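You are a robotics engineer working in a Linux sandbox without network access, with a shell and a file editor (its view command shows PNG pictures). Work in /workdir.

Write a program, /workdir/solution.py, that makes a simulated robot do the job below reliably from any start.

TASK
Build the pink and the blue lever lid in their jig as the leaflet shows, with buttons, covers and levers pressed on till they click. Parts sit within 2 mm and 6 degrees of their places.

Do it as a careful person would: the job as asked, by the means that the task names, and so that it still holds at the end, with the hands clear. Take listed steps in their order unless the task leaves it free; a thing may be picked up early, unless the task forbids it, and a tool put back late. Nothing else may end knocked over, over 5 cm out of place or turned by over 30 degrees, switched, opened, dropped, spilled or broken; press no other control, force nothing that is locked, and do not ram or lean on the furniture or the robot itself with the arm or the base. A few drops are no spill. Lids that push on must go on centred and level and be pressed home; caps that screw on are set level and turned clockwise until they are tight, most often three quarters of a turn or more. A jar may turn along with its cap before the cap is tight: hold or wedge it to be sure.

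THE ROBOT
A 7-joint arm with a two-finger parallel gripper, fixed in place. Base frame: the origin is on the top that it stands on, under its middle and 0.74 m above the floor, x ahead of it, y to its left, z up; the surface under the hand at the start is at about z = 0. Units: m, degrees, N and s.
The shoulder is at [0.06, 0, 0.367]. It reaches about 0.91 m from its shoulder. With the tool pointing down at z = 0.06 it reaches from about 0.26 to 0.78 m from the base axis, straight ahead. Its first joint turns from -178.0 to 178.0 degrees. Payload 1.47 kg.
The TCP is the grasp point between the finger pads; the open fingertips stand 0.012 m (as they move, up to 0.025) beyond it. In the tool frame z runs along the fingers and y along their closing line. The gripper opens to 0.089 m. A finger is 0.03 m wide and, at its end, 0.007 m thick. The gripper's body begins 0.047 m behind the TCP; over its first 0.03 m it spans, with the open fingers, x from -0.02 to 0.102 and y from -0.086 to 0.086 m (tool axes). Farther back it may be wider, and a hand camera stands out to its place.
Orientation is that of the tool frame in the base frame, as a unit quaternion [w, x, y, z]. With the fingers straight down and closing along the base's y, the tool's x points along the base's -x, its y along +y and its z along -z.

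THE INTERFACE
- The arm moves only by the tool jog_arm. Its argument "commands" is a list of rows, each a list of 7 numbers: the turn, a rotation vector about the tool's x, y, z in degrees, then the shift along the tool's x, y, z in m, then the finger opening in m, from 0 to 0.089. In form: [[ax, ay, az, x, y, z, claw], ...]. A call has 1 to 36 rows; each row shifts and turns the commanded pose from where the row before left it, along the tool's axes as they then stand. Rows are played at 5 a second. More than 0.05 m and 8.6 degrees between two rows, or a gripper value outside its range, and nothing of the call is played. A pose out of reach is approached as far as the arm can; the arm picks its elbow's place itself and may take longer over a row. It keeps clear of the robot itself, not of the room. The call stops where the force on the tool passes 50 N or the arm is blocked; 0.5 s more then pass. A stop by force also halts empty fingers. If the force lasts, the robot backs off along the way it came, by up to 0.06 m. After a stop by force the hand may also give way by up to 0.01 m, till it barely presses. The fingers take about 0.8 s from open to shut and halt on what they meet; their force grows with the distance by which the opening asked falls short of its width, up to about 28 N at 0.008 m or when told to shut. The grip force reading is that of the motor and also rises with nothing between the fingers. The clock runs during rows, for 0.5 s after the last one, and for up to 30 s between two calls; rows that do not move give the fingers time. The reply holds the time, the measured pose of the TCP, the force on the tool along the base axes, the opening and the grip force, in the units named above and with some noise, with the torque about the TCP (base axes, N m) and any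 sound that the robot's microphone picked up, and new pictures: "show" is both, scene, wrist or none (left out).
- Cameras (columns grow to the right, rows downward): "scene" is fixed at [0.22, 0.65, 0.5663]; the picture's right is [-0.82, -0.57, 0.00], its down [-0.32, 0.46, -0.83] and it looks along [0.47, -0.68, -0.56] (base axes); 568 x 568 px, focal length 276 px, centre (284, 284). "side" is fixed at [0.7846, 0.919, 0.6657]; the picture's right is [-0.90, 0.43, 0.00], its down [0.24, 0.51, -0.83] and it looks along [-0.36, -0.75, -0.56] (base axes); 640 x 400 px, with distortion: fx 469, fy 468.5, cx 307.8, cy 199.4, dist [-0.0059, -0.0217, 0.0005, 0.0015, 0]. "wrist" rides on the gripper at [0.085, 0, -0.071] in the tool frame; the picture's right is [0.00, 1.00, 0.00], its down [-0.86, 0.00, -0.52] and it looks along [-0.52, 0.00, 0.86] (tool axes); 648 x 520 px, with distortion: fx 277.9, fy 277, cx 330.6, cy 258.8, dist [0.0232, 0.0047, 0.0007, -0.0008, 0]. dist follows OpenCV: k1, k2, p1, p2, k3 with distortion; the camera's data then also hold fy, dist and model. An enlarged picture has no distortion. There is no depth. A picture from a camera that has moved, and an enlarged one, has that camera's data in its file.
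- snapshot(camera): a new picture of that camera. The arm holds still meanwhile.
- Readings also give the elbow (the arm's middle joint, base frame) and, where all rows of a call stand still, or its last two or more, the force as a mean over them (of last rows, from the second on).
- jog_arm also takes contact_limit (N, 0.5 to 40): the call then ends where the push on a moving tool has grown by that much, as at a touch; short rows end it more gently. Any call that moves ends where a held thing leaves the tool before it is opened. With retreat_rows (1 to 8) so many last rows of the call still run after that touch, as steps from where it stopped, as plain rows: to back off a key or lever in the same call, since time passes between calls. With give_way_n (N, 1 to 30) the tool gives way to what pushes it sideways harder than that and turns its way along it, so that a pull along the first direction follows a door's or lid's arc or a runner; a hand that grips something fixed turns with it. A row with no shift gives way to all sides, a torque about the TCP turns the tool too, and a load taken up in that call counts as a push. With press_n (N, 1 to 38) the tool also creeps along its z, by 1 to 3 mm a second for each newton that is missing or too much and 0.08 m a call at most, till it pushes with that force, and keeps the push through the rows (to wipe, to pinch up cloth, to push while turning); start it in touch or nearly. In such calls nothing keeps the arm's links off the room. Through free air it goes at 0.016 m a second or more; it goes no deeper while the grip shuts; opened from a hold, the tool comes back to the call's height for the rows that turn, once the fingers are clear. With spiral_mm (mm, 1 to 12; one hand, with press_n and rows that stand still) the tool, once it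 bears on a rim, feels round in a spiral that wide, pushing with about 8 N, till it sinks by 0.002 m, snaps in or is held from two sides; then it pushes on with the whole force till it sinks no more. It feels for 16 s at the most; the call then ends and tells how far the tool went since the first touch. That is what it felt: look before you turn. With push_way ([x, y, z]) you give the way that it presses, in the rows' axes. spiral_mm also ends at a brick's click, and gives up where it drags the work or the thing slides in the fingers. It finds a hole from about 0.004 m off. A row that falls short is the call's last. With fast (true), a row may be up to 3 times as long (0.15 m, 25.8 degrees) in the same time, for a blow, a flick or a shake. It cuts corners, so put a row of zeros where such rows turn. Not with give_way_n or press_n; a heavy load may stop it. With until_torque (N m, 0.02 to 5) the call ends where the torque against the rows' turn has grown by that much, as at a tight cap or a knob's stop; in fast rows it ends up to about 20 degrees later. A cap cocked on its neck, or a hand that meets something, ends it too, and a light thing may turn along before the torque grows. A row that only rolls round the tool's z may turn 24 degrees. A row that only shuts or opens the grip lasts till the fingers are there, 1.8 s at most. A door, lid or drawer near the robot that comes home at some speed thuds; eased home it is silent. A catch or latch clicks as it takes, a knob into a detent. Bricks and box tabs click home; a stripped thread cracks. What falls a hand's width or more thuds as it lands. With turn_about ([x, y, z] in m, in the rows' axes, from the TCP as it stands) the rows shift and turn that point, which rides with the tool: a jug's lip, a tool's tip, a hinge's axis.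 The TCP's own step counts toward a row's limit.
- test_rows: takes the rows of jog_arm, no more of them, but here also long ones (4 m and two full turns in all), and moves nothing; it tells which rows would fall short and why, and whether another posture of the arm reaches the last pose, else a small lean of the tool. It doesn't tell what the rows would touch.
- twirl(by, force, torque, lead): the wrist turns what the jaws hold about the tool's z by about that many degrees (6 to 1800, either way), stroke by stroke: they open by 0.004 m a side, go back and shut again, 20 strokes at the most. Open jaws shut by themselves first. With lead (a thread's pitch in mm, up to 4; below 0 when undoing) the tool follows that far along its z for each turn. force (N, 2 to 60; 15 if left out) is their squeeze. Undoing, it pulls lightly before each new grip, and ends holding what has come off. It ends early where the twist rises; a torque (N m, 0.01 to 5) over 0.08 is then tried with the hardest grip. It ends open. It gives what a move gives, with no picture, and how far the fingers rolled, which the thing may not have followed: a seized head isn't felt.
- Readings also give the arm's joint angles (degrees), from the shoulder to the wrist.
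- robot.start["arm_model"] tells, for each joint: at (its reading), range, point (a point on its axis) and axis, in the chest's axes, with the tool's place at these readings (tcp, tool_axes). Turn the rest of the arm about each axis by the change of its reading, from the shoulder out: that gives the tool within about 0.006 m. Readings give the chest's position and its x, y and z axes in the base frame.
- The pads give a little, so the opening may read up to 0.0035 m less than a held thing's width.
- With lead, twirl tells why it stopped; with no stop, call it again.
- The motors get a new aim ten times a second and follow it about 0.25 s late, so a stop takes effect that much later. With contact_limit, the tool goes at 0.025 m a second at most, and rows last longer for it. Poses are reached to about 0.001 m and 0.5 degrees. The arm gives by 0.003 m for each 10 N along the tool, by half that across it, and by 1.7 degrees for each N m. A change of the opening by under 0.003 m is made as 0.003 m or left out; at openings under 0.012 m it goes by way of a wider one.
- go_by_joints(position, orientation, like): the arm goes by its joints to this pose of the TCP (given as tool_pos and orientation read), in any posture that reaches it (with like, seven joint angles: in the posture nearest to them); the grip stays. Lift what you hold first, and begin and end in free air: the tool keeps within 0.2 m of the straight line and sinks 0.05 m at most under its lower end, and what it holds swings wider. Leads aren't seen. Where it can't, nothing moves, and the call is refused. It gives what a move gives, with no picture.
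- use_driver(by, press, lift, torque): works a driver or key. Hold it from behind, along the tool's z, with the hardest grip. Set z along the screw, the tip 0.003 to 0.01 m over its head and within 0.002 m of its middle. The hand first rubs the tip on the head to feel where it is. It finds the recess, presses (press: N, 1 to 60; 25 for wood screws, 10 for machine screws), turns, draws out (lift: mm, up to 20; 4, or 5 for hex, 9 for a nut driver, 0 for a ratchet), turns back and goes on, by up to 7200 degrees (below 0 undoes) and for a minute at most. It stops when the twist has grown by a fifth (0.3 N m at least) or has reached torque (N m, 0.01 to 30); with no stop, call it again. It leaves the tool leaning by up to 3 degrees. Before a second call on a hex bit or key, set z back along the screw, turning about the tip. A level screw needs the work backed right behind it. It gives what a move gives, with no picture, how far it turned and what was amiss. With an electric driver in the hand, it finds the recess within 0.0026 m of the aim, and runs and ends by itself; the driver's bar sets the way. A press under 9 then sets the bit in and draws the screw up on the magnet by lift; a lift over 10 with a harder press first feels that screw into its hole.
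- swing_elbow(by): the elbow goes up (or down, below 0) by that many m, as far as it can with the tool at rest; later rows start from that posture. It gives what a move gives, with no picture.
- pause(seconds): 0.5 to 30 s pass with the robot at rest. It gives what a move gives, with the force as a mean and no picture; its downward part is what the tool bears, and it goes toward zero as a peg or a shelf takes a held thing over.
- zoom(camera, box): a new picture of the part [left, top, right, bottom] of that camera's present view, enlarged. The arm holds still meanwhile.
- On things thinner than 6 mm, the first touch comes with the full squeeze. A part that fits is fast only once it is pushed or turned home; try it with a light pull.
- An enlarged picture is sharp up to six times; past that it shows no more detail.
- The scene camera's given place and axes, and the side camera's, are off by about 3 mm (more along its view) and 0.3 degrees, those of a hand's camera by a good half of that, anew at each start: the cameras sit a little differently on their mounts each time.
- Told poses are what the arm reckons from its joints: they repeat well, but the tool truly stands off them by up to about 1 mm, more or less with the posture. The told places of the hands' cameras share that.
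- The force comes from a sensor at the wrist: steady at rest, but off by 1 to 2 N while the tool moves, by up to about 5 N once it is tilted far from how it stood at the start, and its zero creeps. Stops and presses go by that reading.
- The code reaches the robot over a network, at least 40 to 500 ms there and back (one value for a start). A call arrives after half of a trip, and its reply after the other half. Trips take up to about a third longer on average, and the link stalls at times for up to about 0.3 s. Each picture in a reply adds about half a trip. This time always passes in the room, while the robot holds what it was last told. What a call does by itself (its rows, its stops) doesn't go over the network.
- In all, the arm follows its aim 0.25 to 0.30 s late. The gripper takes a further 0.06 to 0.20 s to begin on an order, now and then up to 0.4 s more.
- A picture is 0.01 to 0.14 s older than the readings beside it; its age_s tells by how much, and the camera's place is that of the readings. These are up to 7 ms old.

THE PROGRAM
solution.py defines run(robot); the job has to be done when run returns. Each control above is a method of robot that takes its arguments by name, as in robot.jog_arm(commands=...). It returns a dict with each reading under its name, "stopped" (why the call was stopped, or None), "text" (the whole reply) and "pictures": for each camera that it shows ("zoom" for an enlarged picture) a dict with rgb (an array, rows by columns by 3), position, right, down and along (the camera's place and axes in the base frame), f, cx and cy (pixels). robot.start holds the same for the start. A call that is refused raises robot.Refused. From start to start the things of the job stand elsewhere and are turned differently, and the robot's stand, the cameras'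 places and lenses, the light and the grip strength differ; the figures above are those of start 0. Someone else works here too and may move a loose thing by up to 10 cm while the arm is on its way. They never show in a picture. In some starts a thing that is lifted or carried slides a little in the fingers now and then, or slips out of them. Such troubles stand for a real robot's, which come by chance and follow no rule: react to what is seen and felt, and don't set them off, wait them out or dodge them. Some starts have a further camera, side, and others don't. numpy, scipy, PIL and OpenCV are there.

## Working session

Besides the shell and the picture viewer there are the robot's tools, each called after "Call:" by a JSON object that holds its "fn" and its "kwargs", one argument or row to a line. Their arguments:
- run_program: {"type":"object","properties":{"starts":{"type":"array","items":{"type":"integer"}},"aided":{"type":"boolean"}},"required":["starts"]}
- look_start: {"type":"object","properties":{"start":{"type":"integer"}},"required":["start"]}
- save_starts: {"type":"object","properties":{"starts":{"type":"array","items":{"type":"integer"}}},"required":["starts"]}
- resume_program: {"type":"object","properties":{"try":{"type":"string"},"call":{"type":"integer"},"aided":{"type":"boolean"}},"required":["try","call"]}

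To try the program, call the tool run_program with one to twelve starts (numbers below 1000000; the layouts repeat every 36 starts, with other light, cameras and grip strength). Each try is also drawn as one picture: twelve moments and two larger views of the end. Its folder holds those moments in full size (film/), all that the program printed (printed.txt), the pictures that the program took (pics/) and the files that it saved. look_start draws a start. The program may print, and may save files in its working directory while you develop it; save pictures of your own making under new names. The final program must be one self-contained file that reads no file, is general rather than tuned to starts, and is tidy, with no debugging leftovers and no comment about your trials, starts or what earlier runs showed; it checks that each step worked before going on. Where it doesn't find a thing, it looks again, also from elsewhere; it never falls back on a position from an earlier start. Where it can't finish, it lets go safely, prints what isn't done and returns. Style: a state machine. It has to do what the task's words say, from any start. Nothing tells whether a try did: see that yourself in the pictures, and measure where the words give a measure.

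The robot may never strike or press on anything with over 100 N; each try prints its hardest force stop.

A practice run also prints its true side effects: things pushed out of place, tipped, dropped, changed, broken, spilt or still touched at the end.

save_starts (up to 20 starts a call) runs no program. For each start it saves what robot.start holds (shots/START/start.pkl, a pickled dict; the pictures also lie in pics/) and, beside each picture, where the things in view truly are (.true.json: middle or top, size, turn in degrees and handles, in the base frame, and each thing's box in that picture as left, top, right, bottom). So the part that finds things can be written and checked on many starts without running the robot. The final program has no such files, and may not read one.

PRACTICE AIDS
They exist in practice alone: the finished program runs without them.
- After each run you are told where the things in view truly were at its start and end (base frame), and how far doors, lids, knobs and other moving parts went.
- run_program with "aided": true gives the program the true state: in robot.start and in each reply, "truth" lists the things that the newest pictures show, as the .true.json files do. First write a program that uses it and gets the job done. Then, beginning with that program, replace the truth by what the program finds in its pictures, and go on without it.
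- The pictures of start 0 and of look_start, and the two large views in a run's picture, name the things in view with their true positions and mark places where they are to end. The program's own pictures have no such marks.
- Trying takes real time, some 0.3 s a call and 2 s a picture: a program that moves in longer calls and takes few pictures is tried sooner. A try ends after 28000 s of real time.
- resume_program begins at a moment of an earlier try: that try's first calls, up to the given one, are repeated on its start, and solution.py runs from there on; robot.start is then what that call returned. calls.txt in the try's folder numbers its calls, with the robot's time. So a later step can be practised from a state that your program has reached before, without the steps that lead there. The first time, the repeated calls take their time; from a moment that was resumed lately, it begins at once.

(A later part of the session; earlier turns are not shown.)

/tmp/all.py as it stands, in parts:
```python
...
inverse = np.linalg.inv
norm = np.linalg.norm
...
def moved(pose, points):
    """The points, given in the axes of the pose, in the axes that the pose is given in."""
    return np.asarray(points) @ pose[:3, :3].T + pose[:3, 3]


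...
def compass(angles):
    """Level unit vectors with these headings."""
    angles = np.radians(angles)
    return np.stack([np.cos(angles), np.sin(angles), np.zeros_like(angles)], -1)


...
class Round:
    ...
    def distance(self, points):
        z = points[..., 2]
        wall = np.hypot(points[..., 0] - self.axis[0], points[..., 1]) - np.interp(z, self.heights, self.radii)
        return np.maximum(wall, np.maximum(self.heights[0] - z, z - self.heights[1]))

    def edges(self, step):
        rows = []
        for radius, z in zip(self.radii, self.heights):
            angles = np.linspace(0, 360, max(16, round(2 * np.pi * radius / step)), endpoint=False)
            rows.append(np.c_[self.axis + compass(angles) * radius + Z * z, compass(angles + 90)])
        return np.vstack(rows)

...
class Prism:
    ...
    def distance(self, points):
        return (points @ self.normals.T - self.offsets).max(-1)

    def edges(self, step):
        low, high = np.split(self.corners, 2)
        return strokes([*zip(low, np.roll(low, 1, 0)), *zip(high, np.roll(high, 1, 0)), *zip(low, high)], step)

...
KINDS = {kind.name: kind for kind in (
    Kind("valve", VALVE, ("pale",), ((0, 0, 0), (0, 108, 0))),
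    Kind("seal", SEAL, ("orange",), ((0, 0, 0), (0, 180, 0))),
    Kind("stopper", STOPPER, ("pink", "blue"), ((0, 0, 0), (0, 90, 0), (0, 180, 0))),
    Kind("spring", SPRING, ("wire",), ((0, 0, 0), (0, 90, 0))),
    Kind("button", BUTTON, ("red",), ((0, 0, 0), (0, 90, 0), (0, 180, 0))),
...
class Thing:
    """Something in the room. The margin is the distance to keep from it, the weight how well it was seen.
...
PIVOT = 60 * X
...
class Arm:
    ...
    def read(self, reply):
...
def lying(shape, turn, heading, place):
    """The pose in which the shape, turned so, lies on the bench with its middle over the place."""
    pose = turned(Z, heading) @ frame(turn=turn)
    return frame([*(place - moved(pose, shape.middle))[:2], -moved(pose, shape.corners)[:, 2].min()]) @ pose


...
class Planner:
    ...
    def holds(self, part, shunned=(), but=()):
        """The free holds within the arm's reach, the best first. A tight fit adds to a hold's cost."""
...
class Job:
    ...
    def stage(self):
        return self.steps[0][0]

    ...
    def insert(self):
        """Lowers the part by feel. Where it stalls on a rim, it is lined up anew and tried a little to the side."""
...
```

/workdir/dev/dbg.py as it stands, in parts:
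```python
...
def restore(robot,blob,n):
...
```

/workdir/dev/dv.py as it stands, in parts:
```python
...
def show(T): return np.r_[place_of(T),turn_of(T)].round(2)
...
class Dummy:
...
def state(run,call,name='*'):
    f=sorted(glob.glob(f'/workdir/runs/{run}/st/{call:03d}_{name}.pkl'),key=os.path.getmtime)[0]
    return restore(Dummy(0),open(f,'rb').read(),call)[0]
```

```bash
cd /workdir/dev; cat src/e_finding.py src/f_moving.py
```

```text
# ----------------------------------------------------------------- finding

def find_leaflet(views):
    """Tries every place and heading for a sheet that is brighter than what lies round it."""
    up = unit(np.array([0, -149, 266]))
    corners = [Y * 95 + X * x + up * s for x, s in ((-210, 0), (210, 0), (210, 305), (-210, 305))]
    border = strokes(zip(corners, np.roll(corners, -1, 0)), 50)
    outward = 16 * np.cross(border[:, 3:], np.cross(X, up))
    grid = np.array(list(product(range(-300, 900, 20), range(-800, 800, 20), [0])))
    places = grid[abs(norm(grid - PIVOT, axis=1) - 580) < 280]
    headings = np.arange(0, 360, 5)
    scores = np.zeros((len(headings), len(places)))
    for view in views:
        bright = cv2.blur(cv2.morphologyEx(view.rgb.min(-1), cv2.MORPH_CLOSE, np.ones((3, 3))), (3, 3)) / np.float32(80)
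        for row, heading in zip(scores, headings):
            facing = (view.eye - places) @ compass(heading + 90) > 0
            probes = places[facing, None] + moved(turned(Z, heading), border[:, :3] + [outward, -outward])[:, None]
            if facing.any():
                outer, inner = (cv2.remap(bright, view.project(side).astype(np.float32), None, cv2.INTER_LINEAR,
                                          borderValue=np.nan) for side in probes)
                row[facing] += np.nan_to_num(np.clip(inner - outer, -1, 1)).mean(1)
    row, column = np.unravel_index(scores.argmax(), scores.shape)
    away = (PIVOT - places[column]) @ compass(headings[row] + 90) < 0
    pose = frame(places[column], Z * (headings[row] + 180 * away))
    return fit(LEAFLET, pose, views, (12, 12, 0, 0, 0, 3))


def lying(shape, turn, heading, place):
    """The pose in which the shape, turned so, lies on the bench with its middle over the place."""
    pose = turned(Z, heading) @ frame(turn=turn)
    return frame([*(place - moved(pose, shape.middle))[:2], -moved(pose, shape.corners)[:, 2].min()]) @ pose


Match = namedtuple("Match", "pose area share shown")


class Patch:
    """The part of a view round one spot that is not bench top, at about a pixel to the millimetre."""

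    def __init__(self, view, spot, clear, size):
        self.view, self.bench = view, clear
        rows, columns = np.nonzero(spot)
        self.place = view.on_level(np.array([columns.mean(), rows.mean()]), 8)
        self.zoom = min(1, 1.3 / view.scale(self.place), 200 / size / view.scale(self.place))
        self.unit = self.zoom * view.scale(self.place)
        rim = size * view.scale(self.place)
        self.corner = np.array([columns.min(), rows.min()]) - rim
        self.size = np.int32((np.array([np.ptp(columns), np.ptp(rows)]) + 2 * rim) * self.zoom)
        self.clear, self.spot = self.cut(clear), self.cut(spot)
        self.covered = self.cut(view.covered) * self.clear

    def cut(self, picture):
        shift = np.c_[np.eye(2), -self.corner] * self.zoom
        return cv2.warpAffine(cv2.blur(np.float32(picture), (round(1 / self.zoom),) * 2), shift, tuple(self.size))

    def evidence(self, colour):
        """Above zero where a pixel speaks for a thing of this colour, below where it speaks against one."""
        return self.covered * (1.2 * self.cut(self.view.colours[colour]) + 0.8) - self.clear

    def match(self, shape, pose, evidence, slide=True):
        """The pose slid to where its silhouette gathers most evidence."""
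        outlines = [(outline - self.corner) * self.zoom for outline in self.view.outlines(shape, pose)]
        low, high = np.floor(np.vstack(outlines).min(0)), np.ceil(np.vstack(outlines).max(0))
        if (high - low >= self.size - 1).any():
            return Match(pose, 0, 0, 0)
        mask = np.float32(painted([outline - low for outline in outlines], np.int32(high - low + 1)))
        sums = cv2.matchTemplate(evidence, mask, cv2.TM_CCORR)
        if slide:
            sums *= cv2.matchTemplate(self.spot, mask, cv2.TM_CCORR) > 0.3 * min(mask.sum(), self.spot.sum())
            x, y = cv2.minMaxLoc(sums)[3]
            middle = moved(pose, shape.middle)
            pose = frame(self.view.on_level(self.view.project(middle) + ((x, y) - low) / self.zoom, middle[2]) - middle) @ pose
        else:
            x, y = np.int32(low.clip(0, np.array(sums.shape[::-1]) - 1))
        shown = (self.clear[y:y + mask.shape[0], x:x + mask.shape[1]] * mask).sum() / mask.sum()
        return Match(pose, sums[y, x] / self.unit ** 2, sums[y, x] / mask.sum() / max(shown, 0.5), shown)

    def guesses(self, kind):
        """For each way in which a kind can lie: its colour, the evidence for it and its matches, the best first."""
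        colour = max(kind.colours, key=lambda name: (self.evidence(name) * self.spot).sum())
        evidence = self.evidence(colour)
        if (evidence.clip(0) * self.spot).sum() < 0.12 * (kind.shape.radius * self.unit) ** 2:
            return
        groups = []
        for turn in kind.lies:
            level = max(np.abs(turn)) in (0, 180)
            count = 1 if kind.is_round and level else 12 if kind.shape.radius < 12 else 36 if kind.name != "jig" else 72
            groups.append([self.match(kind.shape, lying(kind.shape, turn, heading, self.place), evidence)
                           for heading in np.arange(count) * 360 / count])
        for matches in [sum(groups, [])] if kind.name == "spring" else groups:
            yield colour, evidence, sorted(matches, key=lambda match: -match.area)

    def refined(self, kind, match, evidence, screens):
        """A match's pose fitted to the picture's details, and the match for that pose."""
        if kind.name == "spring":
            return fit_coil(self.view, moved(match.pose, SPRING.middle), self.bench), match
        level = kind.is_round and abs(match.pose[2, 2]) > 0.99
        turn, loose = 0 if level else 8 if kind.shape.radius < 100 else 3, kind.name == "lever"
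        found = fit(kind.shape, match.pose, [self.view], (1.5, 1.5, 5 * loose, 2 * loose, 6 * loose, turn), screens,
                    axes=turned(Z, heading_of(match.pose[:3, 0])))
        return found, self.match(kind.shape, found.pose, evidence, slide=False)


def support_of(shape, pose, view, screens, blur, zone=None):
    """The share of the shape's visible edges, or of those in a zone, that have an edge of the picture within the blur."""
    points, normals = sight_lines(view, shape, pose, screens)
    if zone:
        inside = zone.distance(moved(inverse(pose), points)) < 0
        points, normals = points[inside], normals[inside]
    if len(points) < 5:
        return 0
    scale = view.scale(points)
    offsets, weights = view.edges_near(view.project(points), normals, 3 * blur * np.median(scale))
    return (weights * np.exp(-0.5 * (offsets / scale[:, None] / blur) ** 2)).max(1).mean()


def pointed(cover, view):
    """A cover's pose, or that pose turned by half: whichever has pointer and open end where the view shows them."""
    return max((cover.pose, cover.pose @ turned(Z, 180)), key=lambda pose: support_of(COVER, pose, view, (), 0.8, SLOT_ENDS))


def fit_coil(view, place, bench):
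    """How a spring stands or lies near the place. The support tells how like its wire the picture is there."""
    scale = view.scale(place)
    zoom = min(1.5, 4 / scale)
    corner, fine = view.project(place) - 17 * scale, scale * zoom
    half = int(12.5 * fine)
    wire = np.float32(view.contrasts[..., 0] + 0.3 * view.contrasts[..., 1].clip(0)) * bench
    wire = cv2.warpAffine(cv2.GaussianBlur(wire, (0, 0), 0.4 / zoom), np.c_[np.eye(2), -corner] * zoom, (int(34 * fine),) * 2)
    fits = []
    for (tilt, heading), roll in product([(0, 0), *product([90], range(0, 180, 5))], range(0, 360, 30)):
        pose = lying(SPRING, Y * tilt, heading, place) @ turned(Z, roll)
        middle = moved(pose, SPRING.middle)
        pixels = (view.project(moved(pose, COIL)) - view.project(middle)) * zoom + half
        drawn = cv2.polylines(np.zeros((2 * half, 2 * half), np.uint8), [np.int32(8 * pixels)], False, 255,
                              max(1, round(0.9 * fine)), cv2.LINE_AA, 3)
        drawn = cv2.GaussianBlur(np.float32(drawn), (0, 0), 0.2 * fine + 0.3)
        _, likeness, _, offset = cv2.minMaxLoc(cv2.matchTemplate(wire, drawn, cv2.TM_CCOEFF_NORMED))
        shift = view.on_level(corner + np.add(offset, half) / zoom, middle[2]) - middle
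        fits.append(Fit(frame(shift) @ pose, likeness - 0.48 - 0.03 * (tilt > 0), 0))
    return max(fits, key=lambda found: found.support)


def explain(patch, kinds, screens):
    """The thing that accounts best for the patch, or None."""
    view, ranked = patch.view, [(0, None)]
    guesses = [(kind, *guess) for kind in kinds for guess in patch.guesses(kind)]
    most = max([1, *(matches[0].area for *_, matches in guesses if matches[0].share > 0.3)])
    for kind, colour, evidence, matches in guesses:
        least, share = max(0.75 * most, 0.8 * matches[0].area, 1), 0.22 if kind.name == "spring" else 0.35
        matches = [match for match in matches if match.area > least and match.share > share - 0.05]
        matches.sort(key=lambda match: -support_of(kind.shape, match.pose, view, screens, 1.2))
        for match in matches[:1 if kind.is_round else 3]:
            found, match = patch.refined(kind, match, evidence, screens)
            if match.share > share and found.support > 0.15:
                weight = min(view.scale(patch.place), 4) * match.shown ** 3
                merit = match.area / most + found.support + 0.12 * (tilt_of(found.pose) < 40)
                ranked.append((merit, Thing(kind.name, kind.shape, found.pose, colour=colour, weight=weight)))
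                ranked[-1][1].info = (round(match.area), round(float(match.share), 2), round(float(match.shown), 2), round(float(found.support), 2))  #dbg
    top, best = max(ranked, key=lambda pair: pair[0])
    for merit, thing in ranked[1:]:
        if thing.name == best.name and abs(tilt_of(thing.pose) - tilt_of(best.pose)) > 45 and merit > top - 0.3:
            best.rivals.append(thing.pose)
    return best


def bench_pixels(view, screens, bench):
    """The pixels that look at the bench top past the screens, and not too flatly."""
    places = view.on_level(np.stack(np.meshgrid(*map(np.arange, view.size)), -1), 0)
    on_bench = (BENCH.distance(moved(inverse(bench), places)) < 0) & (norm(places - view.eye, axis=-1) < 3 * view.eye[2])
    hidden = cv2.dilate(np.uint8(view.silhouette([*view.screens, *screens], 1.5)), disc(1.5 * view.bench_scale))
    return on_bench & (hidden == 0)


def sightings(view, kinds, screens, clear):
    """The things of these kinds that lie in the clear pixels, and the places of doubtful spots."""
    scale = view.bench_scale
    left = cv2.morphologyEx(np.uint8((view.covered > 0.5) & clear), cv2.MORPH_CLOSE, disc(scale))
    radii = [kind.shape.radius for kind in kinds]
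    things, doubts = [], []
    while True:
        left = cv2.morphologyEx(left, cv2.MORPH_OPEN, disc(1.3 * scale))
        count, labels, stats, _ = cv2.connectedComponentsWithStats(left)
        if count < 2 or stats[1:, 4].max() < (0.8 * min(radii) * scale) ** 2:
            return things, doubts
        spot = labels == 1 + stats[1:, 4].argmax()
        patch = Patch(view, spot, clear, 1.5 * max(radii))
        thing = explain(patch, kinds, [*screens, *things])
        taken = view.silhouette([thing], 1) if thing else spot
        if not (taken & spot).any():
            thing, taken = None, spot
        if thing and view.frames(thing.corners).mean() > 0.9:
            things.append(thing)
        else:
            doubts.append(thing.middle if thing else patch.place)
        clear = clear & ~taken
        left[taken] = 0


def fit_held(part, view, hand, pivot):
    """Where a held part is: as it was taken, or else slid down between the fingers."""
    axes, turn = turned(Z, heading_of(hand[:3, 1]) - 90), 0.7 * (not KINDS[part.name].is_round)
    sag = 1 if np.ptp(part.shape.corners[:, 1]) > 40 else 0  # only a wide part's size in the picture tells its height well
    found = fit(part.shape, part.pose, [view], (0.4, 0.4, sag, 0.5, 2, turn), axes=axes, pivot=pivot)
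    for drop in (3, 8, 13, 18):
        if found.support < 0.42:
            slid = fit(part.shape, raised(part.pose, -drop), [view], (0.4, 0.4, 2.5, 0.5, 5, turn), axes=axes, pivot=pivot)
            found = slid if slid.support > found.support + 0.07 else found
    return found


def fit_lie(part, views, screens):
    """How a part lies: as it seemed to or like one of its rivals, whichever both views bear out."""
    fits = [fit(part.shape, pose, views, (1.5, 1.5, 0, 0, 0, 8), screens) for pose in (part.pose, *part.rivals)]
    note('  lies', *(f'{show(f.pose)} {f.support:.2f};' for f in fits))  #dbg
    return max(fits, key=lambda found: found.support).pose


def fit_lever(lever, views, screens):
    """How a lever lies: on any of its faces, flat on the bench or else propped up on something."""
    heading, ray = heading_of(lever.pose[:3, 0]), views[0].eye - lever.middle
    ranked = []
    for turn, rise in product(KINDS["lever"].lies, (0, 6, 13)):
        height = moved(lying(LEVER, turn, 0, 0 * Z), LEVER.middle)[2] + rise
        pose = raised(lying(LEVER, turn, heading, lever.middle + ray / ray[2] * (height - lever.middle[2])), rise)
        spread = (3, 3, 3, 6, 8, 3) if rise else (3, 3, 0.4, 0.5, 0.5, 3)
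        found = fit(LEVER, pose, views, spread, screens, axes=turned(Z, heading))
        sunk = max(0, -1.5 - moved(found.pose, LEVER.corners)[:, 2].min())
        ranked.append((found.support + 0.04 * (not rise) - 0.05 * sunk, found.pose))
    note('  stereo', *(f'{show(p)} {s:.2f};' for s, p in sorted(ranked, key=lambda pair: -pair[0])[:1]), np.round([100 * s for s, p in ranked]))  #dbg
    return max(ranked, key=lambda pair: pair[0])[1]


def label_contrast(jig, views):
    """By how much the label at the jig's +x is redder than the other one."""
    lines = [moved(jig, spaced((x - 23, 46, 12), (x + 23, 46, 12), 2)) for x in (55, -55)]
    pink, blue = (np.median([cv2.remap(view.tones[..., 0], np.float32([view.project(line)]), None, cv2.INTER_LINEAR)
                             for view in views]) for line in lines)
    return pink - blue


def tint_of(view, thing):
    """How bright and creamy a pale thing looks against the bench."""
    _, bright, blue = np.median(view.contrasts[view.silhouette([thing])], 0)
    return bright - 10 * blue
# ------------------------------------------------------------------ moving

class Trouble(Exception):
    """A step did not go as it should."""


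class NoWay(Trouble):
    """There is no free way to a pose; nothing has moved."""


class Room:
    """The things that are known to be there: those that stay, and those that lie loose on the bench."""

    def __init__(self):
        self.table = Thing("table", TABLE, SAME, 0)
        self.stand = Thing("stand", STAND, SAME, 4)
        self.fixed = [self.table, self.stand, Thing("pole", POLE, frame((-100, 163, 0)), 5)]
        self.loose = []

    def named(self, name):
        return [thing for thing in self.loose if thing.name == name]

    def screens(self, *but):
        return [thing for thing in self.fixed if thing not in but and thing.name not in ("table", "walls")]

    def clearance(self, balls, but=()):
        """How far the balls are from the things, beyond their margins; 40 at most."""
        points, radii = balls[:, :3], balls[:, 3]
        middle = points.mean(0)
        reach = (norm(points - middle, axis=1) + radii).max()
        least = 40
        for thing in self.fixed + self.loose:
            limit = thing.shape.radius + thing.margin + least
            if thing not in but and norm(thing.middle - middle) < limit + reach:
                local = moved(inverse(thing.pose), points)
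                near = thing.shape.bounds.distance(local) - radii < thing.margin + least
                if near.any():
                    least = min(least, (thing.shape.distance(local[near]) - radii[near]).min() - thing.margin)
        return least


class Pilot:
    """Plans and makes the moves that keep clear of the room. The load is a thing whose pose is that in the hand."""
    TOP = 330

    def __init__(self, arm, room):
        self.arm, self.room = arm, room
        self.load = None

    def hand_clearance(self, pose, gap, but=(), load=None):
        balls = hand_balls(round(gap))
        if load:
            balls = np.vstack([balls, np.c_[load.corners, np.zeros(len(load.shape.corners))]])
        return self.room.clearance(np.c_[moved(pose, balls[:, :3]), balls[:, 3]], but)

    def arm_clearance(self, joints):
        return self.room.clearance(self.arm.chain.balls(joints), [self.room.stand])

    def reaches(self, *poses):
        postures = (self.arm.chain.plain(pose) for pose in poses)
        return all(joints is not None and abs(joints[6]) < 162 and self.arm_clearance(joints) > 3 for joints in postures)

    def passable(self, postures, gap, berth):
        """Whether the way is free; toward its ends the hand may come closer to things than the berth."""
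        least = min(0, self.arm_clearance(postures[0]) - 3)
        if any(self.arm_clearance(joints) < least for joints in postures):
            return False
        poses = [self.arm.chain.forward(joints)[0] for joints in postures]
        gone = np.r_[0, np.cumsum(norm(np.diff(place_of(np.array(poses)), axis=0), axis=1))]
        first, last = (self.hand_clearance(pose, gap, load=self.load) - 1.5 for pose in (poses[0], poses[-1]))
        needs = np.minimum(berth, np.minimum(first + 0.1 * gone, last + 0.1 * (gone[-1] - gone)))
        return all(self.hand_clearance(pose, gap, load=self.load) >= need for pose, need in zip(poses, needs))

    def route(self, goal, gap):
        """The lowest way to the goal, as poses that lead up, postures that lead across and poses that lead down."""
        chain, aim = self.arm.chain, self.arm.aim
        ends, step = (polar(aim), polar(goal)), 20 if self.load else 36
        if (abs(ends[1] - ends[0]) < [10, 120, 120, 20, 20, 45]).all():
            postures = chain.follow([aim, *line(aim, goal, 12)], self.arm.joints)
            if postures and self.passable(postures, gap, 12):
                return line(aim, goal, step), [], []
        level = max(ends[0][2], ends[1][2], 75)
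        heights = [*sorted({min(level + rise, max(level, self.TOP)) for rise in (0, 30, 70, 130, 330)}), 150]
        rings = (0, 999), (300, 580), (390, 400), (280, 290)
        for berth, height, (near, far), upright in product((12, 2), heights, rings, (False, True)):
            first, last = (from_polar(azimuth, np.clip(radius, near, far), height, *np.array(lean) * (not upright), spin)
                           for azimuth, radius, _, *lean, spin in ends)
            up = chain.follow([aim, *sweep(aim, first, 18)], self.arm.joints)
            posture = chain.plain(last) if up else None
            down = posture is not None and chain.follow(sweep(last, goal, 18), posture)
            for stops in chain.crossings(up[-1], posture) if down else ():
                if self.passable(up + between(*stops) + down, gap, berth):
                    return sweep(aim, first, step), stops[1:], sweep(last, goal, step)
        raise NoWay("there is no free way for the arm")

    def travel(self, goal, claw=None):
        """Goes to the goal, with the fingers at this opening."""
        arm = self.arm
        up, across, down = self.route(goal, max(arm.gap, claw or 0))
        up = [] if claw in (None, arm.claw) and agree(arm.aim, up[-1], 1, 1) else up
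        arrived = arm.play(up, claw) and all(arm.take_posture(joints) for joints in across)
        if not (arrived and (agree(arm.aim, goal, 1, 1) or arm.play(down))):
            raise Trouble(f"a move ended early ({arm.stopped})")
        arm.trim()

    def try_travel(self, goal, claw=None):
        """Goes to the goal if there is a way, and tells whether there was."""
        try:
            if not self.reaches(goal):
                return False
            self.travel(goal, claw)
        except NoWay:
            return False
        return True


class Eye:
    """The hand's camera."""

    def __init__(self, robot, arm):
        self.robot, self.arm = robot, arm
        self.plain = View(robot.start["pictures"]["wrist"])
        self.mount = inverse(arm.pose) @ self.plain.pose

    def preview(self, pose):
        """The plain view's geometry with the hand in this pose."""
        self.plain.pose = pose @ self.mount
        return self.plain

    def take(self, window):
        """An enlarged picture of the window, taken at rest."""
        self.arm.rest()
        picture = self.robot.zoom(camera="wrist", box=[int(side) for side in window])["pictures"]["zoom"]
        hand = Thing("hand", hand_shape(round(self.arm.gap)), self.arm.pose)
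        view = View(picture, self.arm.pose @ self.mount, [hand])
        keep(view, self.arm)  #dbg
        return view

    def look(self, points):
        """A picture that just holds the points."""
        plain = self.preview(self.arm.pose)
        pixels = plain.project(points.reshape(-1, 3))
        size = plain.size * np.clip((np.ptp(pixels, axis=0) / plain.size).max(), 1 / 6, 0.98)
        corner = np.clip((pixels.min(0) + pixels.max(0) - size) / 2, 1, plain.size - size - 1)
        return self.take([*corner, *(corner + size)])

    def look_round(self, place, radius):
        return self.look(place + radius * compass(np.arange(0, 360, 30)))
```

```bash
cd /workdir/dev; cat src/g_scouting.py; cat dbg.py; cat build.py; cat dv.py; cat x_drop.py; cat lg.sh; cat smoke.py
```

```text
# ---------------------------------------------------------------- scouting

Outlook = namedtuple("Outlook", "pose window shown")
SURE = 0.5  # the weight from which a sighting is trusted


class Scout:
    """Looks over the bench and keeps the room's list of loose things up to date."""
    WINDOWS = {300: (168, 20, 492, 280), 210: (116, 2, 544, 345)}  # by the hand's height

    def __init__(self, pilot, eye, leaflet):
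        self.pilot, self.room, self.eye, self.leaflet = pilot, pilot.room, eye, leaflet
        self.kinds = [JIG_KIND]
        grid = moved(leaflet.pose, np.array(list(product(range(-570, 571, 30), range(-70, 621, 30), [0]))))
        free = (LEAFLET.distance(moved(inverse(leaflet.pose), grid)) > 12) & (STAND.distance(grid + 85 * Z) > 0)
        self.spots = grid[free & (norm(grid - PIVOT, axis=1) < 850)]
        self.outlooks = list(self.find_outlooks())

    def find_outlooks(self):
        azimuths = heading_of(self.spots.mean(0) - PIVOT) + np.arange(-105, 106, 15)
        for azimuth, radius, height, spin in product(azimuths, (230, 300, 380, 470, 560, 650), self.WINDOWS,
                                                     (0, -80, 80, -150, 150)):
            pose, window = from_polar(azimuth, radius, height, 0, 0, spin), self.WINDOWS[height]
            view = self.eye.preview(pose)
            pixels = view.project(self.spots)
            shown = ((pixels > np.add(window[:2], 14)) & (pixels < (window[2] - 14, min(window[3] - 14, 290)))).all(1)
            if shown.any() and self.pilot.hand_clearance(pose, OPEN) > 12:
                shown[shown] = view.shows(self.spots[shown] + 4 * Z, self.room.screens())
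                yield Outlook(pose, window, shown)

    def search(self, found=None, focus=None):
        """Looks from one outlook after another, first round the focus, till found() holds, and tells whether it does.

        With nothing to be found, it looks till it has covered the bench.
        """
        weights = np.ones(len(self.spots))
        if focus is not None:
            weights = 0.03 + np.exp(-norm((self.spots - focus)[:, :2], axis=1) / 90)
        for thing in self.room.loose:  # so that what is seen now counts for more
            thing.weight = min(thing.weight, 1)
        outlooks, pictures, checked = list(self.outlooks), 0, []
        while outlooks and pictures < 24:
            here = polar(self.pilot.arm.aim)
            efforts = 1 + abs(np.array([polar(outlook.pose) for outlook in outlooks]) - here) @ [0.01, 0, 0, 0, 0, 0.001]
            gains = np.array([weights[outlook.shown].sum() for outlook in outlooks])
            if found() if found else gains.max() < 20:
                break
            outlook = outlooks.pop((gains / efforts).argmax())
            if not self.pilot.try_travel(outlook.pose, OPEN):
                continue
            pictures += 1
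            _, doubts = self.register(self.eye.take(outlook.window))
            weights[outlook.shown] *= 0.02
            for doubt in doubts[:3]:
                known = any(thing.stands_over(doubt) and thing.weight > SURE for thing in self.room.loose)
                if not (known or found and found()) and sum(norm(doubt - place) < 25 for place in checked) < 2:
                    checked.append(doubt)
                    self.register(self.eye.look_round(doubt, 40 + max(kind.shape.radius for kind in self.kinds)))
        return found and found()

    def visit(self, part):
        """Goes to a near outlook that shows as much as may be of the part against the bench."""
        def drawback(pose):
            view = self.eye.preview(pose)
            behind = moved(inverse(self.leaflet.pose), view.on_level(view.project(points), 0))
            shown = view.shows(points, self.room.screens()) & (BENCH.distance(behind) < 0)
            return norm(view.eye - part.middle) - 600 * shown.mean()
        points = moved(part.pose, part.shape.bounds.corners) + 8 * CUBE * (1, 1, 0)
        near = norm(self.spots - part.middle, axis=1).argsort()[:4]
        poses = [outlook.pose for outlook in self.outlooks if outlook.shown[near].any()]
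        if not any(self.pilot.try_travel(pose, OPEN) for pose in sorted(poses, key=drawback)):
            self.room.loose.remove(part)
            raise NoWay("there is no place to look at it from")

    def register(self, view):
        """Takes in what the view shows; gives the things seen and the doubtful places."""
        found = fit(LEAFLET, self.leaflet.pose, [view], (4, 4, 0, 0, 0, 0.8), self.room.screens(self.leaflet))
        if found.seen * view.bench_scale > 500 and found.support > 0.5:
            self.leaflet.pose, self.leaflet.margin = found.pose, 2
        screens = self.room.screens()
        clear = bench_pixels(view, screens, self.leaflet.pose)
        things, doubts = sightings(view, self.kinds, screens, clear)
        known = [old for old in self.room.loose if not self.is_gone(old, view, clear)]
        fresh = []
        for thing in things:
            same = [old for old in known if old.overlaps(thing)]
            if thing.name == "cover" and tilt_of(thing.pose) < 40:
                thing.pose = pointed(thing, view)
            if thing.name == "lever":
                thing.tints = [tint_of(view, thing), *(tint for old in same for tint in old.tints)]
            if all(thing.weight > 0.7 * old.weight for old in same):
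                known = [old for old in known if old not in same]
                fresh.append(thing)
        self.room.loose = known + fresh
        note('  seen', *(f'{t.name} {t.colour} {show(t.pose)} {t.info} w{t.weight:.1f}{"" if t in fresh else " (old)"};' for t in things), 'doubts', *(d[:2].round() for d in doubts))  #dbg
        return things, doubts

    def examine(self, part):
        """The part as a close look from here shows it, or None."""
        self.room.loose.remove(part)
        view = self.eye.look_round(part.middle, part.shape.radius + 38)
        things = [thing for thing in self.register(view)[0] if thing in self.room.loose
                  and (thing.name, thing.colour) == (part.name, part.colour)]
        found = min(things, key=lambda thing: norm(thing.middle - part.middle), default=None) or self.follow(part, view)
        if found:
            found.examined, found.weight = True, max(found.weight, 1)
            found.tints += part.tints * found.stands_over(part.middle)
            if found.name == "lever" or found.rivals:
                self.look_again(found, view)
        return found

    def follow(self, part, view):
        """The part where its edges show near its last place, though its colour does not; or None."""
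        found = fit(part.shape, part.pose, [view], (2, 2, 0, 0, 0, 3), self.room.screens())
        note('  follow', show(found.pose), '%.2f' % found.support)  #dbg
        part = replace(part, pose=found.pose, tints=[], rivals=[])
        mistaken = [thing for thing in self.room.loose if thing.overlaps(part)]
        if found.support < (0.45 if mistaken else 0.35):
            return None
        self.room.loose = [part, *(thing for thing in self.room.loose if thing not in mistaken)]
        return part

    def look_again(self, part, view):
        """Settles with a second view, from the side, how a part lies."""
        start, is_lever = self.pilot.arm.aim, part.name == "lever"
        across = unit(np.cross(part.pose[:3, 0], Z)) if is_lever else start[:3, 1]
        poses = [frame(across * side + Z * rise) @ start for rise in (10, 40) for side in (70, -70, 45, -45)]
        if any(self.pilot.hand_clearance(pose, self.pilot.arm.gap) > 10 and self.eye.preview(pose).frames(part.corners).all()
               and self.pilot.try_travel(pose) for pose in poses):
            views = [view, self.eye.look_round(part.middle, part.shape.radius + 25)]
            part.pose = (fit_lever if is_lever else fit_lie)(part, views, self.room.screens())
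            self.pilot.travel(start)

    @staticmethod
    def is_gone(thing, view, clear):
        """Whether the view shows bare bench where the thing was."""
        if not view.frames(thing.corners).all():
            return False
        pixels = view.silhouette([thing])
        return clear[pixels].mean() > 0.7 and view.covered[pixels & clear].mean() < 0.15
import pickle as _pk, time as _tm
_N=[0]; _T0=_tm.time(); np.set_printoptions(precision=1,suppress=True,linewidth=220)
def show(T): return np.r_[place_of(T),turn_of(T)].round(1)
def note(*a):
    with open('log.txt','a') as f: print(*a,file=f)
def trace(arm,r):
    note('   t%.1f'%r.get('time',0),polar(arm.pose).round(1),'J',arm.joints.round(0),'F',arm.force.round(1),'g%.1f'%arm.gap,r.get('heard',''),r['stopped'] or '', 'REACH' if 'reach' in r['text'] else '')
def keep(view,arm):
    _N[0]+=1; note('   view',_N[0])
    cv2.imwrite('v%03d.png'%_N[0],view.rgb[...,::-1])
    _pk.dump(dict(f=view.focal,cx=view.centre[0]+.5,cy=view.centre[1]+.5,pose=view.pose,hand=arm.pose,gap=arm.gap),open('v%03d.pkl'%_N[0],'wb'))
import io as _io, base64 as _b64, zlib as _zl, os as _os
class Counted:
    def __init__(s,robot,n=0): s.robot,s.n,s.start,s.Refused=robot,n,robot.start,robot.Refused
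    def __getattr__(s,name):
        def call(**k):
            s.n+=1; return getattr(s.robot,name)(**k)
        return call
class _P(_pk.Pickler):
    def persistent_id(s,o):
        if isinstance(o,Counted): return ('robot',)
        if isinstance(o,(Shape,Kind)) or isinstance(o,type) and o.__name__ in globals() and o.__module__==Job.__module__:
            for k,v in globals().items():
                if v is o: return ('g',k)
            if isinstance(o,Kind): return ('kind',o.name)
        if isinstance(o,Stage): return ('stage',o.part)
        if isinstance(o,Grip): return ('grip',*[(k,i) for k in GRIPS for i,g in enumerate(GRIPS[k]) if g is o][0])
        if isinstance(o,list) and o and isinstance(o[0],Outlook): return ('none',)
        if isinstance(o,np.ndarray) and o.size>1e5: return ('none',)
def snap(job,state):
    _os.makedirs('st',exist_ok=True)
    b=_io.BytesIO(); _P(b).dump((job,state.__name__,_N[0]))
    open('st/%03d_%s.pkl'%(job.robot.n,state.__name__),'wb').write(_zl.compress(b.getvalue()))
def restore(robot,blob,n):
    robot=Counted(robot,n)
    class U(_pk.Unpickler):
        def persistent_load(s,p):
            return {'robot':lambda:robot,'g':lambda:globals()[p[1]],'kind':lambda:KINDS[p[1]],'none':lambda:None,
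                    'stage':lambda:[t for t in STAGES if t.part==p[1]][0],'grip':lambda:GRIPS[p[1]][p[2]]}[p[0]]()
    job,name,_N[0]=U(_io.BytesIO(_zl.decompress(blob))).load()
    if job.scout: job.scout.outlooks=list(job.scout.find_outlooks())
    return job,name
def run(robot):
    job=Job(Counted(robot)); job.run(job.find_bench)
import sys,glob,base64
# build.py [final | extra.py ... | run call [steps] [extra.py]]
parts=[open(f).read() for f in sorted(glob.glob('/workdir/dev/src/*.py'))]
src='\n\n'.join(p.rstrip('\n')+'\n' for p in parts)
a=sys.argv[1:]
if a==['final']:
    src=''.join(l for l in src.splitlines(True) if not l.rstrip().endswith('#dbg'))
else:
    src+='\n'+open('/workdir/dev/dbg.py').read()
    if a and not a[0].endswith('.py'):
        f=sorted(glob.glob(f'/workdir/runs/{a[0]}/st/{int(a[1]):03d}_*.pkl'),key=__import__('os').path.getmtime)[0]; print(f)
        src+=f'''
def resumed(robot):
    job,name=restore(robot,_b64.b64decode({base64.b64encode(open(f,'rb').read())!r}),{int(a[1])})
    job.steps=job.steps[:{a[2] if a[2:] and a[2].isdigit() else 99}]
    job.troubles=0
    return job,name
def run(robot):
    job,name=resumed(robot); job.run(getattr(job,name))
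'''
    src+=''.join('\n'+open(f).read() for f in a if f.endswith('.py'))
compile(src,'solution.py','exec'); open('/workdir/solution.py','w').write(src)
import json,glob,sys,pickle,time,os
_src=''.join(open(f).read() for f in sorted(glob.glob('/workdir/dev/src/*.py')))
exec(compile(_src,'/tmp/all.py','exec')); open('/tmp/all.py','w').write(_src)
np.set_printoptions(precision=2,suppress=True,linewidth=200)
def picture(f):
    j=json.load(open(f.replace('.png','.json'))); j['rgb']=cv2.imread(f)[...,::-1].copy()
    return j
def load(f,mount=SAME):
    v=View(picture(f)); v.told=v.pose; v.pose=v.pose@mount; return v
def overlay(view,items,sc=1.0,text=None,col=(0,255,0)):
    im=cv2.resize(view.rgb[...,::-1],None,fx=sc,fy=sc,interpolation=cv2.INTER_AREA if sc<1 else cv2.INTER_CUBIC).copy()
    items=[t if isinstance(t,Thing) else Thing('',*t) for t in items]
    for k,t in enumerate(items):
        P,n=sight_lines(view,t.shape,t.pose,[it for j,it in enumerate(items) if j!=k])
        for u in view.project(P): cv2.circle(im,tuple(int(a) for a in ((u+.5)*sc-.5)*16),9,col,-1,cv2.LINE_AA,4)
    if text: cv2.putText(im,str(text),(3,14),0,.5,(0,255,255),1,cv2.LINE_AA)
    return im
def sheet(ims,cols=3,out='/tmp/a.png'):
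    h=max(i.shape[0] for i in ims); w=max(i.shape[1] for i in ims); cols=min(cols,len(ims))
    S=np.zeros((h*((len(ims)+cols-1)//cols),w*cols,3),np.uint8)
    for k,i in enumerate(ims): S[k//cols*h:k//cols*h+i.shape[0],k%cols*w:k%cols*w+i.shape[1]]=i
    cv2.imwrite(out,S)
def show(T): return np.r_[place_of(T),turn_of(T)].round(2)
CAM=np.eye(4); CAM[:3,:3]=Rotation.from_matrix(np.array([[0,1,0],[-0.8563,0,-0.5165],[-0.5165,0,0.8563]]).T).as_matrix(); CAM[:3,3]=(85,0,-71)
def hand_of(v): return v.told@inverse(CAM)
def trace(*a): pass
def start(i): return pickle.load(open(f'/workdir/shots/{i}/start.pkl','rb'))
class Dummy:
    class Refused(Exception): pass
    def __init__(s,i): s.start=start(i)
def saved(f):
    d=pickle.load(open(f.replace('.png','.pkl'),'rb')); d['rgb']=cv2.imread(f)[...,::-1].copy()
    v=View(d,d['pose'],[Thing('hand',hand_shape(round(d['gap'])),d['hand'])]); v.hand=d['hand']; v.gap=d['gap']; v.name=f; return v
_d=open('/workdir/dev/dbg.py').read(); _keep=(show,trace)
exec(_d[:_d.index('def run(')]); show,trace=_keep
def note(*a): print(*a)
def state(run,call,name='*'):
    f=sorted(glob.glob(f'/workdir/runs/{run}/st/{call:03d}_{name}.pkl'),key=os.path.getmtime)[0]
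    return restore(Dummy(0),open(f,'rb').read(),call)[0]
DROPS = {("spring", "pink"): "tip", ("spring", "blue"): "tip", ("button", "pink"): "tip", ("button", "blue"): "tip",
         ("valve", "pink"): "tip", ("valve", "blue"): "move", ("seal", "pink"): "move", ("stopper", "pink"): "move",
         ("cover", "pink"): "move", ("lever", "pink"): "move", ("lever", "blue"): "tip"}
_carry = Job.carry
def carry(self):
    how = DROPS.pop((self.stage.part, self.colour), None)
    if not how:
        return _carry(self)
    arm = self.arm
    if how == "tip":
        goal = arm.aim @ turned(Y, 50 - np.degrees(np.arcsin(arm.aim[2, 0])))
        if not self.pilot.try_travel(goal):
            note('DROP no tip')
    way = unit((self.jig.middle - place_of(arm.aim)) * (1, 1, 0))
    poses = line(arm.aim, frame(40 * way) @ arm.aim, 10 if how == "tip" else 20)
    arm.play(poses[:1]); arm.play(poses[1:], self.hold.grip.width + 15)
    note('DROP', how, place_of(arm.pose)); arm.grip(0)
    raise Trouble("dropped on purpose")
Job.carry = carry
#!/bin/bash
# lg.sh run from to [width]
grep -v '^   t' /workdir/runs/$1/log.txt | awk -v a="$2" -v b="$3" '$0~a{f=1} $0~b{if(f&&n++>0||f&&$0!~a)exit} f' | sed -e 's/  */ /g' -e 's/\[ /[/g' | awk '/^ view/{v=$2;next} {if(v){printf "v%s ",v;v=""} print}' | cut -c1-${4:-170}
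from dv import *
j=state('026_start24',150,'insert')
j.pilot.load=None
for t in j.room.loose: t.rivals=[]
for name,kind in KINDS.items():
    if name=='rest': continue
    for lie in kind.lies:
        t=time.time()
        part=Thing(name,kind.shape,lying(kind.shape,lie,40,np.array([420,250,0.])))
        j.room.loose=[part]
        stage=[s for s in STAGES if s.part==name][0]
        seat=frame(place_of(j.jig.pose@frame(55*X))+Z*stage.seat,Z*(heading_of(j.jig.pose[:3,0])-90))
        hold,direct=j.planner.plan(part,seat,[],False)
        out=''
        if hold:
            load=replace(part,pose=hold.held); j.room.loose=[]
            pose=j.planner.resting(load,hold.grip.width,j.scout.spots,seat)
            put=replace(load,pose=pose@load.pose)
            out='lean %.0f askew %.0f grip %d -> lean %.0f tilt %.0f drop %.1f'%(np.degrees(np.arcsin(hold.pose[2,0])),askew(hold.held),[g is hold.grip for g in GRIPS[name]].index(True),np.degrees(np.arcsin(pose[2,0])),tilt_of(put.pose),put.corners[:,2].min())
        print(name,lie,direct,out,'%.1f s'%(time.time()-t))
```

```bash
cd /workdir/dev; cat > /tmp/t1.py <<'E'
import sys; sys.path.insert(0,'/workdir/dev')
from dv import *
j=state('036_start32',452,'inspect')
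print('jig',show(j.jig.pose))
for t in j.room.loose: print(t.name,show(t.pose),show(inverse(j.jig.pose)@t.pose),t.weight)
print(j.stage.part,j.colour)
E
python3 /tmp/t1.py; ./lg.sh 036_start32 'STATE choose lever' 'zzz' 220 | tail -50; cat /workdir/runs/036_start32/printed.txt
```

```text
jig [371.2 207.9   0.    0.    0.   45. ]
rest [682.4 319.8   0.    0.    0.  135. ] [ 299.2 -140.9    0.     0.     0.    90. ] 1
rest [ 259.3 -103.9    0.     0.     0.   135.4] [-299.6 -141.4    0.     0.     0.    90.4] 1
lever [ 380.7  138.2    0.3   -7.8    1.1 -143.8] [-42.6 -56.    0.3   7.7  -4.5 170.8] 1.433403458463565
lever blue
STATE choose lever blue 789 s call 432
v66  seen lever pale [381.3 138.2 -0.1 -8.3 0.6 -143.6] (1094, 0.99, 0.96, 0.82) w1.5; doubts
plan lever [381.3 138.2 -0.1 -8.3 0.6 -143.6] [21.5 352.6 24.1 -11.1 -2.9 -75.2] open 72.8 cost 25.8 False
STATE approach lever blue 796 s call 436
v67  seen lever pale [381.2 138.3 2.1 -7.5 -2.8 -143.7] (857, 0.93, 0.86, 0.68) w2.5; doubts
v68  stereo [381.3 138.2 2.7 -6.4 -2.2 -144.2] 0.73; [73. 69. 69. 27. 30. 30. 26. 29. 25. 36. 31. 33.]
STATE choose lever blue 812 s call 447
TROUBLE the hand cannot get at it
STATE recover lever blue 815 s call 447
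STATE choose lever blue 817 s call 448
v69  seen lever pale [380.7 138.2 0.3 -7.8 1.1 -143.8] (1084, 0.99, 0.95, 0.84) w1.4; doubts
STATE inspect lever blue 823 s call 452
v70  seen lever pale [381.2 138.4 1.8 -6.1 -2.9 -144.1] (1069, 0.95, 0.97, 0.78) w3.1; doubts
v71  stereo [381. 138.3 2.3 -6.4 -1.8 -144.1] 0.69; [69. 66. 65. 29. 30. 23. 30. 26. 24. 56. 54. 54.]
STATE choose lever blue 837 s call 462
TROUBLE the hand cannot get at it
STATE recover lever blue 839 s call 462
STATE choose lever blue 840 s call 463
v72  seen lever pale [382.5 138.3 0.1 -5.5 -3.6 -144. ] (1011, 0.96, 0.96, 0.71) w1.4; doubts [259. -104.]
plan lever [382.5 138.3 0.1 -5.5 -3.6 -144. ] [21.5 353.5 24.1 -11.1 -2.8 -75.7] open 72.8 cost 28.0 False
STATE approach lever blue 846 s call 466
v73  seen lever pale [381.5 138.3 2.2 -7. -3. -143.8] (875, 0.95, 0.86, 0.71) w2.5; doubts
v74  stereo [381.5 138.1 2.8 -6.3 -2.3 -144.2] 0.71; [71. 68. 67. 28. 32. 30. 26. 30. 26. 37. 31. 35.]
STATE choose lever blue 862 s call 477
TROUBLE the hand cannot get at it
STATE recover lever blue 864 s call 477
STATE choose lever blue 867 s call 478
v75  seen lever pale [380.8 138. 0.8 -7.4 0.9 -143.8] (1091, 0.99, 0.96, 0.83) w1.5; doubts
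STATE inspect lever blue 873 s call 482
v76  seen lever pale [381.1 138.2 1.8 -6.1 -3. -144.1] (1065, 0.94, 0.97, 0.79) w3.1; doubts
v77  stereo [381.1 138.3 2.2 -6.4 -1.8 -144.1] 0.72; [72. 69. 68. 30. 32. 24. 32. 26. 25. 59. 56. 55.]
STATE choose lever blue 886 s call 492
TROUBLE the hand cannot get at it
STATE recover lever blue 888 s call 492
STATE choose lever blue 890 s call 493
v78  seen lever pale [381.7 138.5 0.7 -5.5 -3.5 -144. ] (1010, 0.96, 0.95, 0.74) w1.3; doubts [258. -103.]
STATE inspect lever blue 895 s call 496
v79  seen lever pale [380.3 139. 1.4 -6.5 -2.5 -144.1] (728, 0.91, 0.72, 0.71) w1.5; doubts
v80  stereo [380.9 138.3 2.6 -6.3 -2.4 -144.2] 0.70; [70. 67. 67. 23. 34. 28. 20. 34. 32. 35. 31. 28.]
STATE choose lever blue 907 s call 504
TROUBLE the hand cannot get at it
STATE recover lever blue 908 s call 504
STATE choose lever blue 910 s call 505
v81  seen lever pale [380.5 138.4 0.6 -9.5 -2.2 -143.4] (956, 0.96, 0.9, 0.71) w1.1; doubts
STATE inspect lever blue 915 s call 509
v82  seen lever pale [381.4 138.4 1.7 -6.1 -3.1 -144.1] (1065, 0.95, 0.97, 0.79) w3.1; doubts
v83  stereo [381.2 138.2 2.8 -6.3 -2. -144.2] 0.62; [62. 59. 59. 22. 30. 29. 31. 26. 25. 54. 52. 53.]
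STATE choose lever blue 928 s call 519
TROUBLE the hand cannot get at it
STATE give_up lever blue 930 s call 519
stopper of the blue lid: there is no free way to it
lever of the blue lid: the hand cannot get at it
lever of the blue lid: the hand cannot get at it
lever of the blue lid: the hand cannot get at it
lever of the blue lid: the hand cannot get at it
lever of the blue lid: the hand cannot get at it
lever of the blue lid: the hand cannot get at it
lever of the blue lid: the hand cannot get at it
Not done: lever of the blue lid
```

View /workdir/runs/036_start32/v064.png

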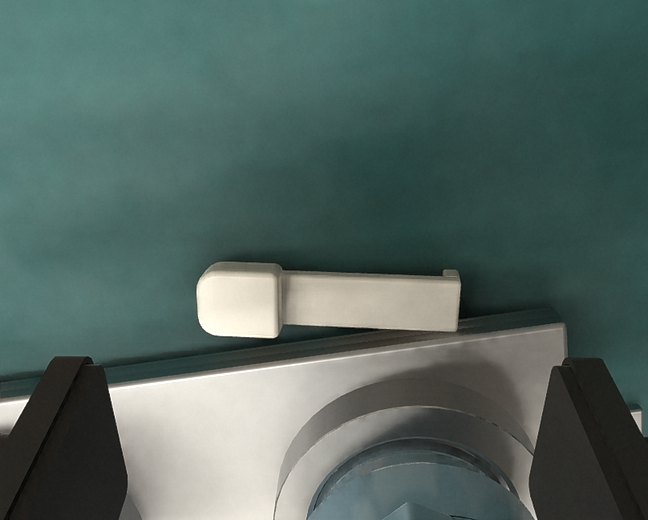

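```bash
cd /workdir/dev; cp -r src src_036; cat > against.py <<'E'
# parts pushed against things: is there a hold?
from dv import *
import dv
dv.note=lambda *a:None
seed=int(sys.argv[1]); N=int(sys.argv[2]); what=sys.argv[3]
rng=np.random.default_rng(seed)
runs=sorted(glob.glob('/workdir/runs/036_start*'))
res=[]
for n in range(N):
    run=runs[rng.integers(len(runs))]
    fs=sorted(glob.glob(run+'/st/*_choose.pkl')); f=fs[rng.integers(len(fs))]
    j=restore(Dummy(0),open(f,'rb').read(),0)[0]; j.pilot.load=None
    kind=KINDS[j.stage.part]; lie=kind.lies[0 if rng.random()<.7 else rng.integers(len(kind.lies))]
    j.room.loose=[t for t in j.room.loose if t.name=='rest']
    target={'jig':j.jig,'leaflet':j.scout.leaflet,'rest':(j.room.loose or [j.jig])[0]}[what]
    while True:
        p=j.scout.spots[rng.integers(len(j.scout.spots))]+rng.uniform(-15,15,3)*(1,1,0)
        if not 280<norm(p-PIVOT)<720: continue
        head=rng.uniform(0,360); way=compass(rng.uniform(0,360)); ok=False
        for s in np.arange(0,100,1.):
            pose=lying(kind.shape,lie,head,p+way*s)
            pts=moved(pose,kind.shape.edges[::3,:3])+Z*.1
            d=target.shape.distance(moved(inverse(target.pose),pts)).min()
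            if s==0 and (d<5 or d>100): break
            if d<1.0: ok=True; break
        if ok: break
    part=Thing(kind.name,kind.shape,pose); j.room.loose.append(part)
    t=time.time(); hold=next(j.planner.holds(part),None)
    res.append(hold is not None)
    if hold is None or time.time()-t>8: print(f[14:],kind.name,lie,show(inverse(target.pose)@pose),'r %.0f'%norm(part.middle-PIVOT),'found' if hold else 'NONE','%.0f s'%(time.time()-t),flush=True)
print(what,np.mean(res))
E
(timeout 560 python3 against.py 1 60 jig > /tmp/o1 2>&1 & timeout 560 python3 against.py 2 60 leaflet > /tmp/o2 2>&1; wait); cat /tmp/o1 /tmp/o2 | sed 's/  */ /g' | cut -c1-170
```

```text
036_start32/st/519_choose.pkl lever (0, -5, 0) [28.5 77.4 2.4 1.4 -4.9 31.3] r 396 NONE 2 s
036_start36/st/265_choose.pkl spring (0, 0, 0) [ 80.7 -50.3 0. -0. -0. -158.9] r 465 NONE 6 s
036_start42/st/176_choose.pkl spring (0, 0, 0) [-31.9 -50.3 0. 0. 0. 179. ] r 325 NONE 6 s
036_start42/st/194_choose.pkl spring (0, 90, 0) [ -25.6 -57.3 5.8 -110. 30.2 110. ] r 326 NONE 5 s
jig 0.9333333333333333
036_start39/st/371_choose.pkl lever (0, -5, 0) [-241.8 -40.8 2.4 -6.7 -1.6 -153. ] r 583 NONE 1 s
036_start43/st/241_choose.pkl button (0, 0, 0) [137.6 102.2 0. 0. 0. -17.1] r 488 NONE 3 s
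036_start46/st/126_choose.pkl seal (0, 0, 0) [227.7 32.7 0. 0. 0. 49.9] r 670 NONE 4 s
036_start46/st/102_choose.pkl seal (0, 0, 0) [-227.5 14.5 0. 0. 0. 140.9] r 357 NONE 7 s
036_start41/st/294_choose.pkl button (0, 180, 0) [102. 101.8 11. 109. 143.3 -0. ] r 460 NONE 3 s
036_start38/st/297_choose.pkl cover (0, 0, 0) [240.9 1.2 0. 0. 0. 140.3] r 702 NONE 1 s
036_start46/st/213_choose.pkl spring (0, 0, 0) [-216.6 4.7 0. 0. 0. 110.7] r 370 NONE 3 s
036_start43/st/315_choose.pkl cover (0, 0, 0) [240.1 -50.5 0. 0. 0. -88.6] r 673 NONE 1 s
036_start36/st/228_choose.pkl spring (0, 90, 0) [ 184.3 103.1 5.8 119.2 15.9 -119.2] r 614 NONE 2 s
036_start32/st/269_choose.pkl button (0, 0, 0) [-132.6 102.8 0. 0. 0. -59.1] r 370 NONE 4 s
036_start38/st/192_choose.pkl spring (0, 0, 0) [216.6 21.3 0. 0. 0. 15.1] r 673 NONE 2 s
036_start45/st/343_choose.pkl lever (0, -5, 0) [-220.8 -56.1 2.4 3.7 -4.1 84.4] r 592 NONE 1 s
036_start39/st/129_choose.pkl stopper (0, 0, 0) [-231.6 -80.9 0. -0. -0. -146.5] r 625 NONE 3 s
036_start42/st/194_choose.pkl spring (0, 0, 0) [-75.5 101.3 0. 0. 0. 102.7] r 428 NONE 4 s
036_start42/st/290_choose.pkl button (0, 0, 0) [ 217.3 36.5 0. -0. -0. -150.8] r 673 NONE 2 s
036_start46/st/267_choose.pkl button (0, 0, 0) [-217.8 -59.1 0. 0. 0. 151.9] r 431 NONE 3 s
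036_start40/st/259_choose.pkl button (0, 0, 0) [217.2 81.2 0. 0. 0. 138.9] r 645 NONE 2 s
leaflet 0.7166666666666667
```

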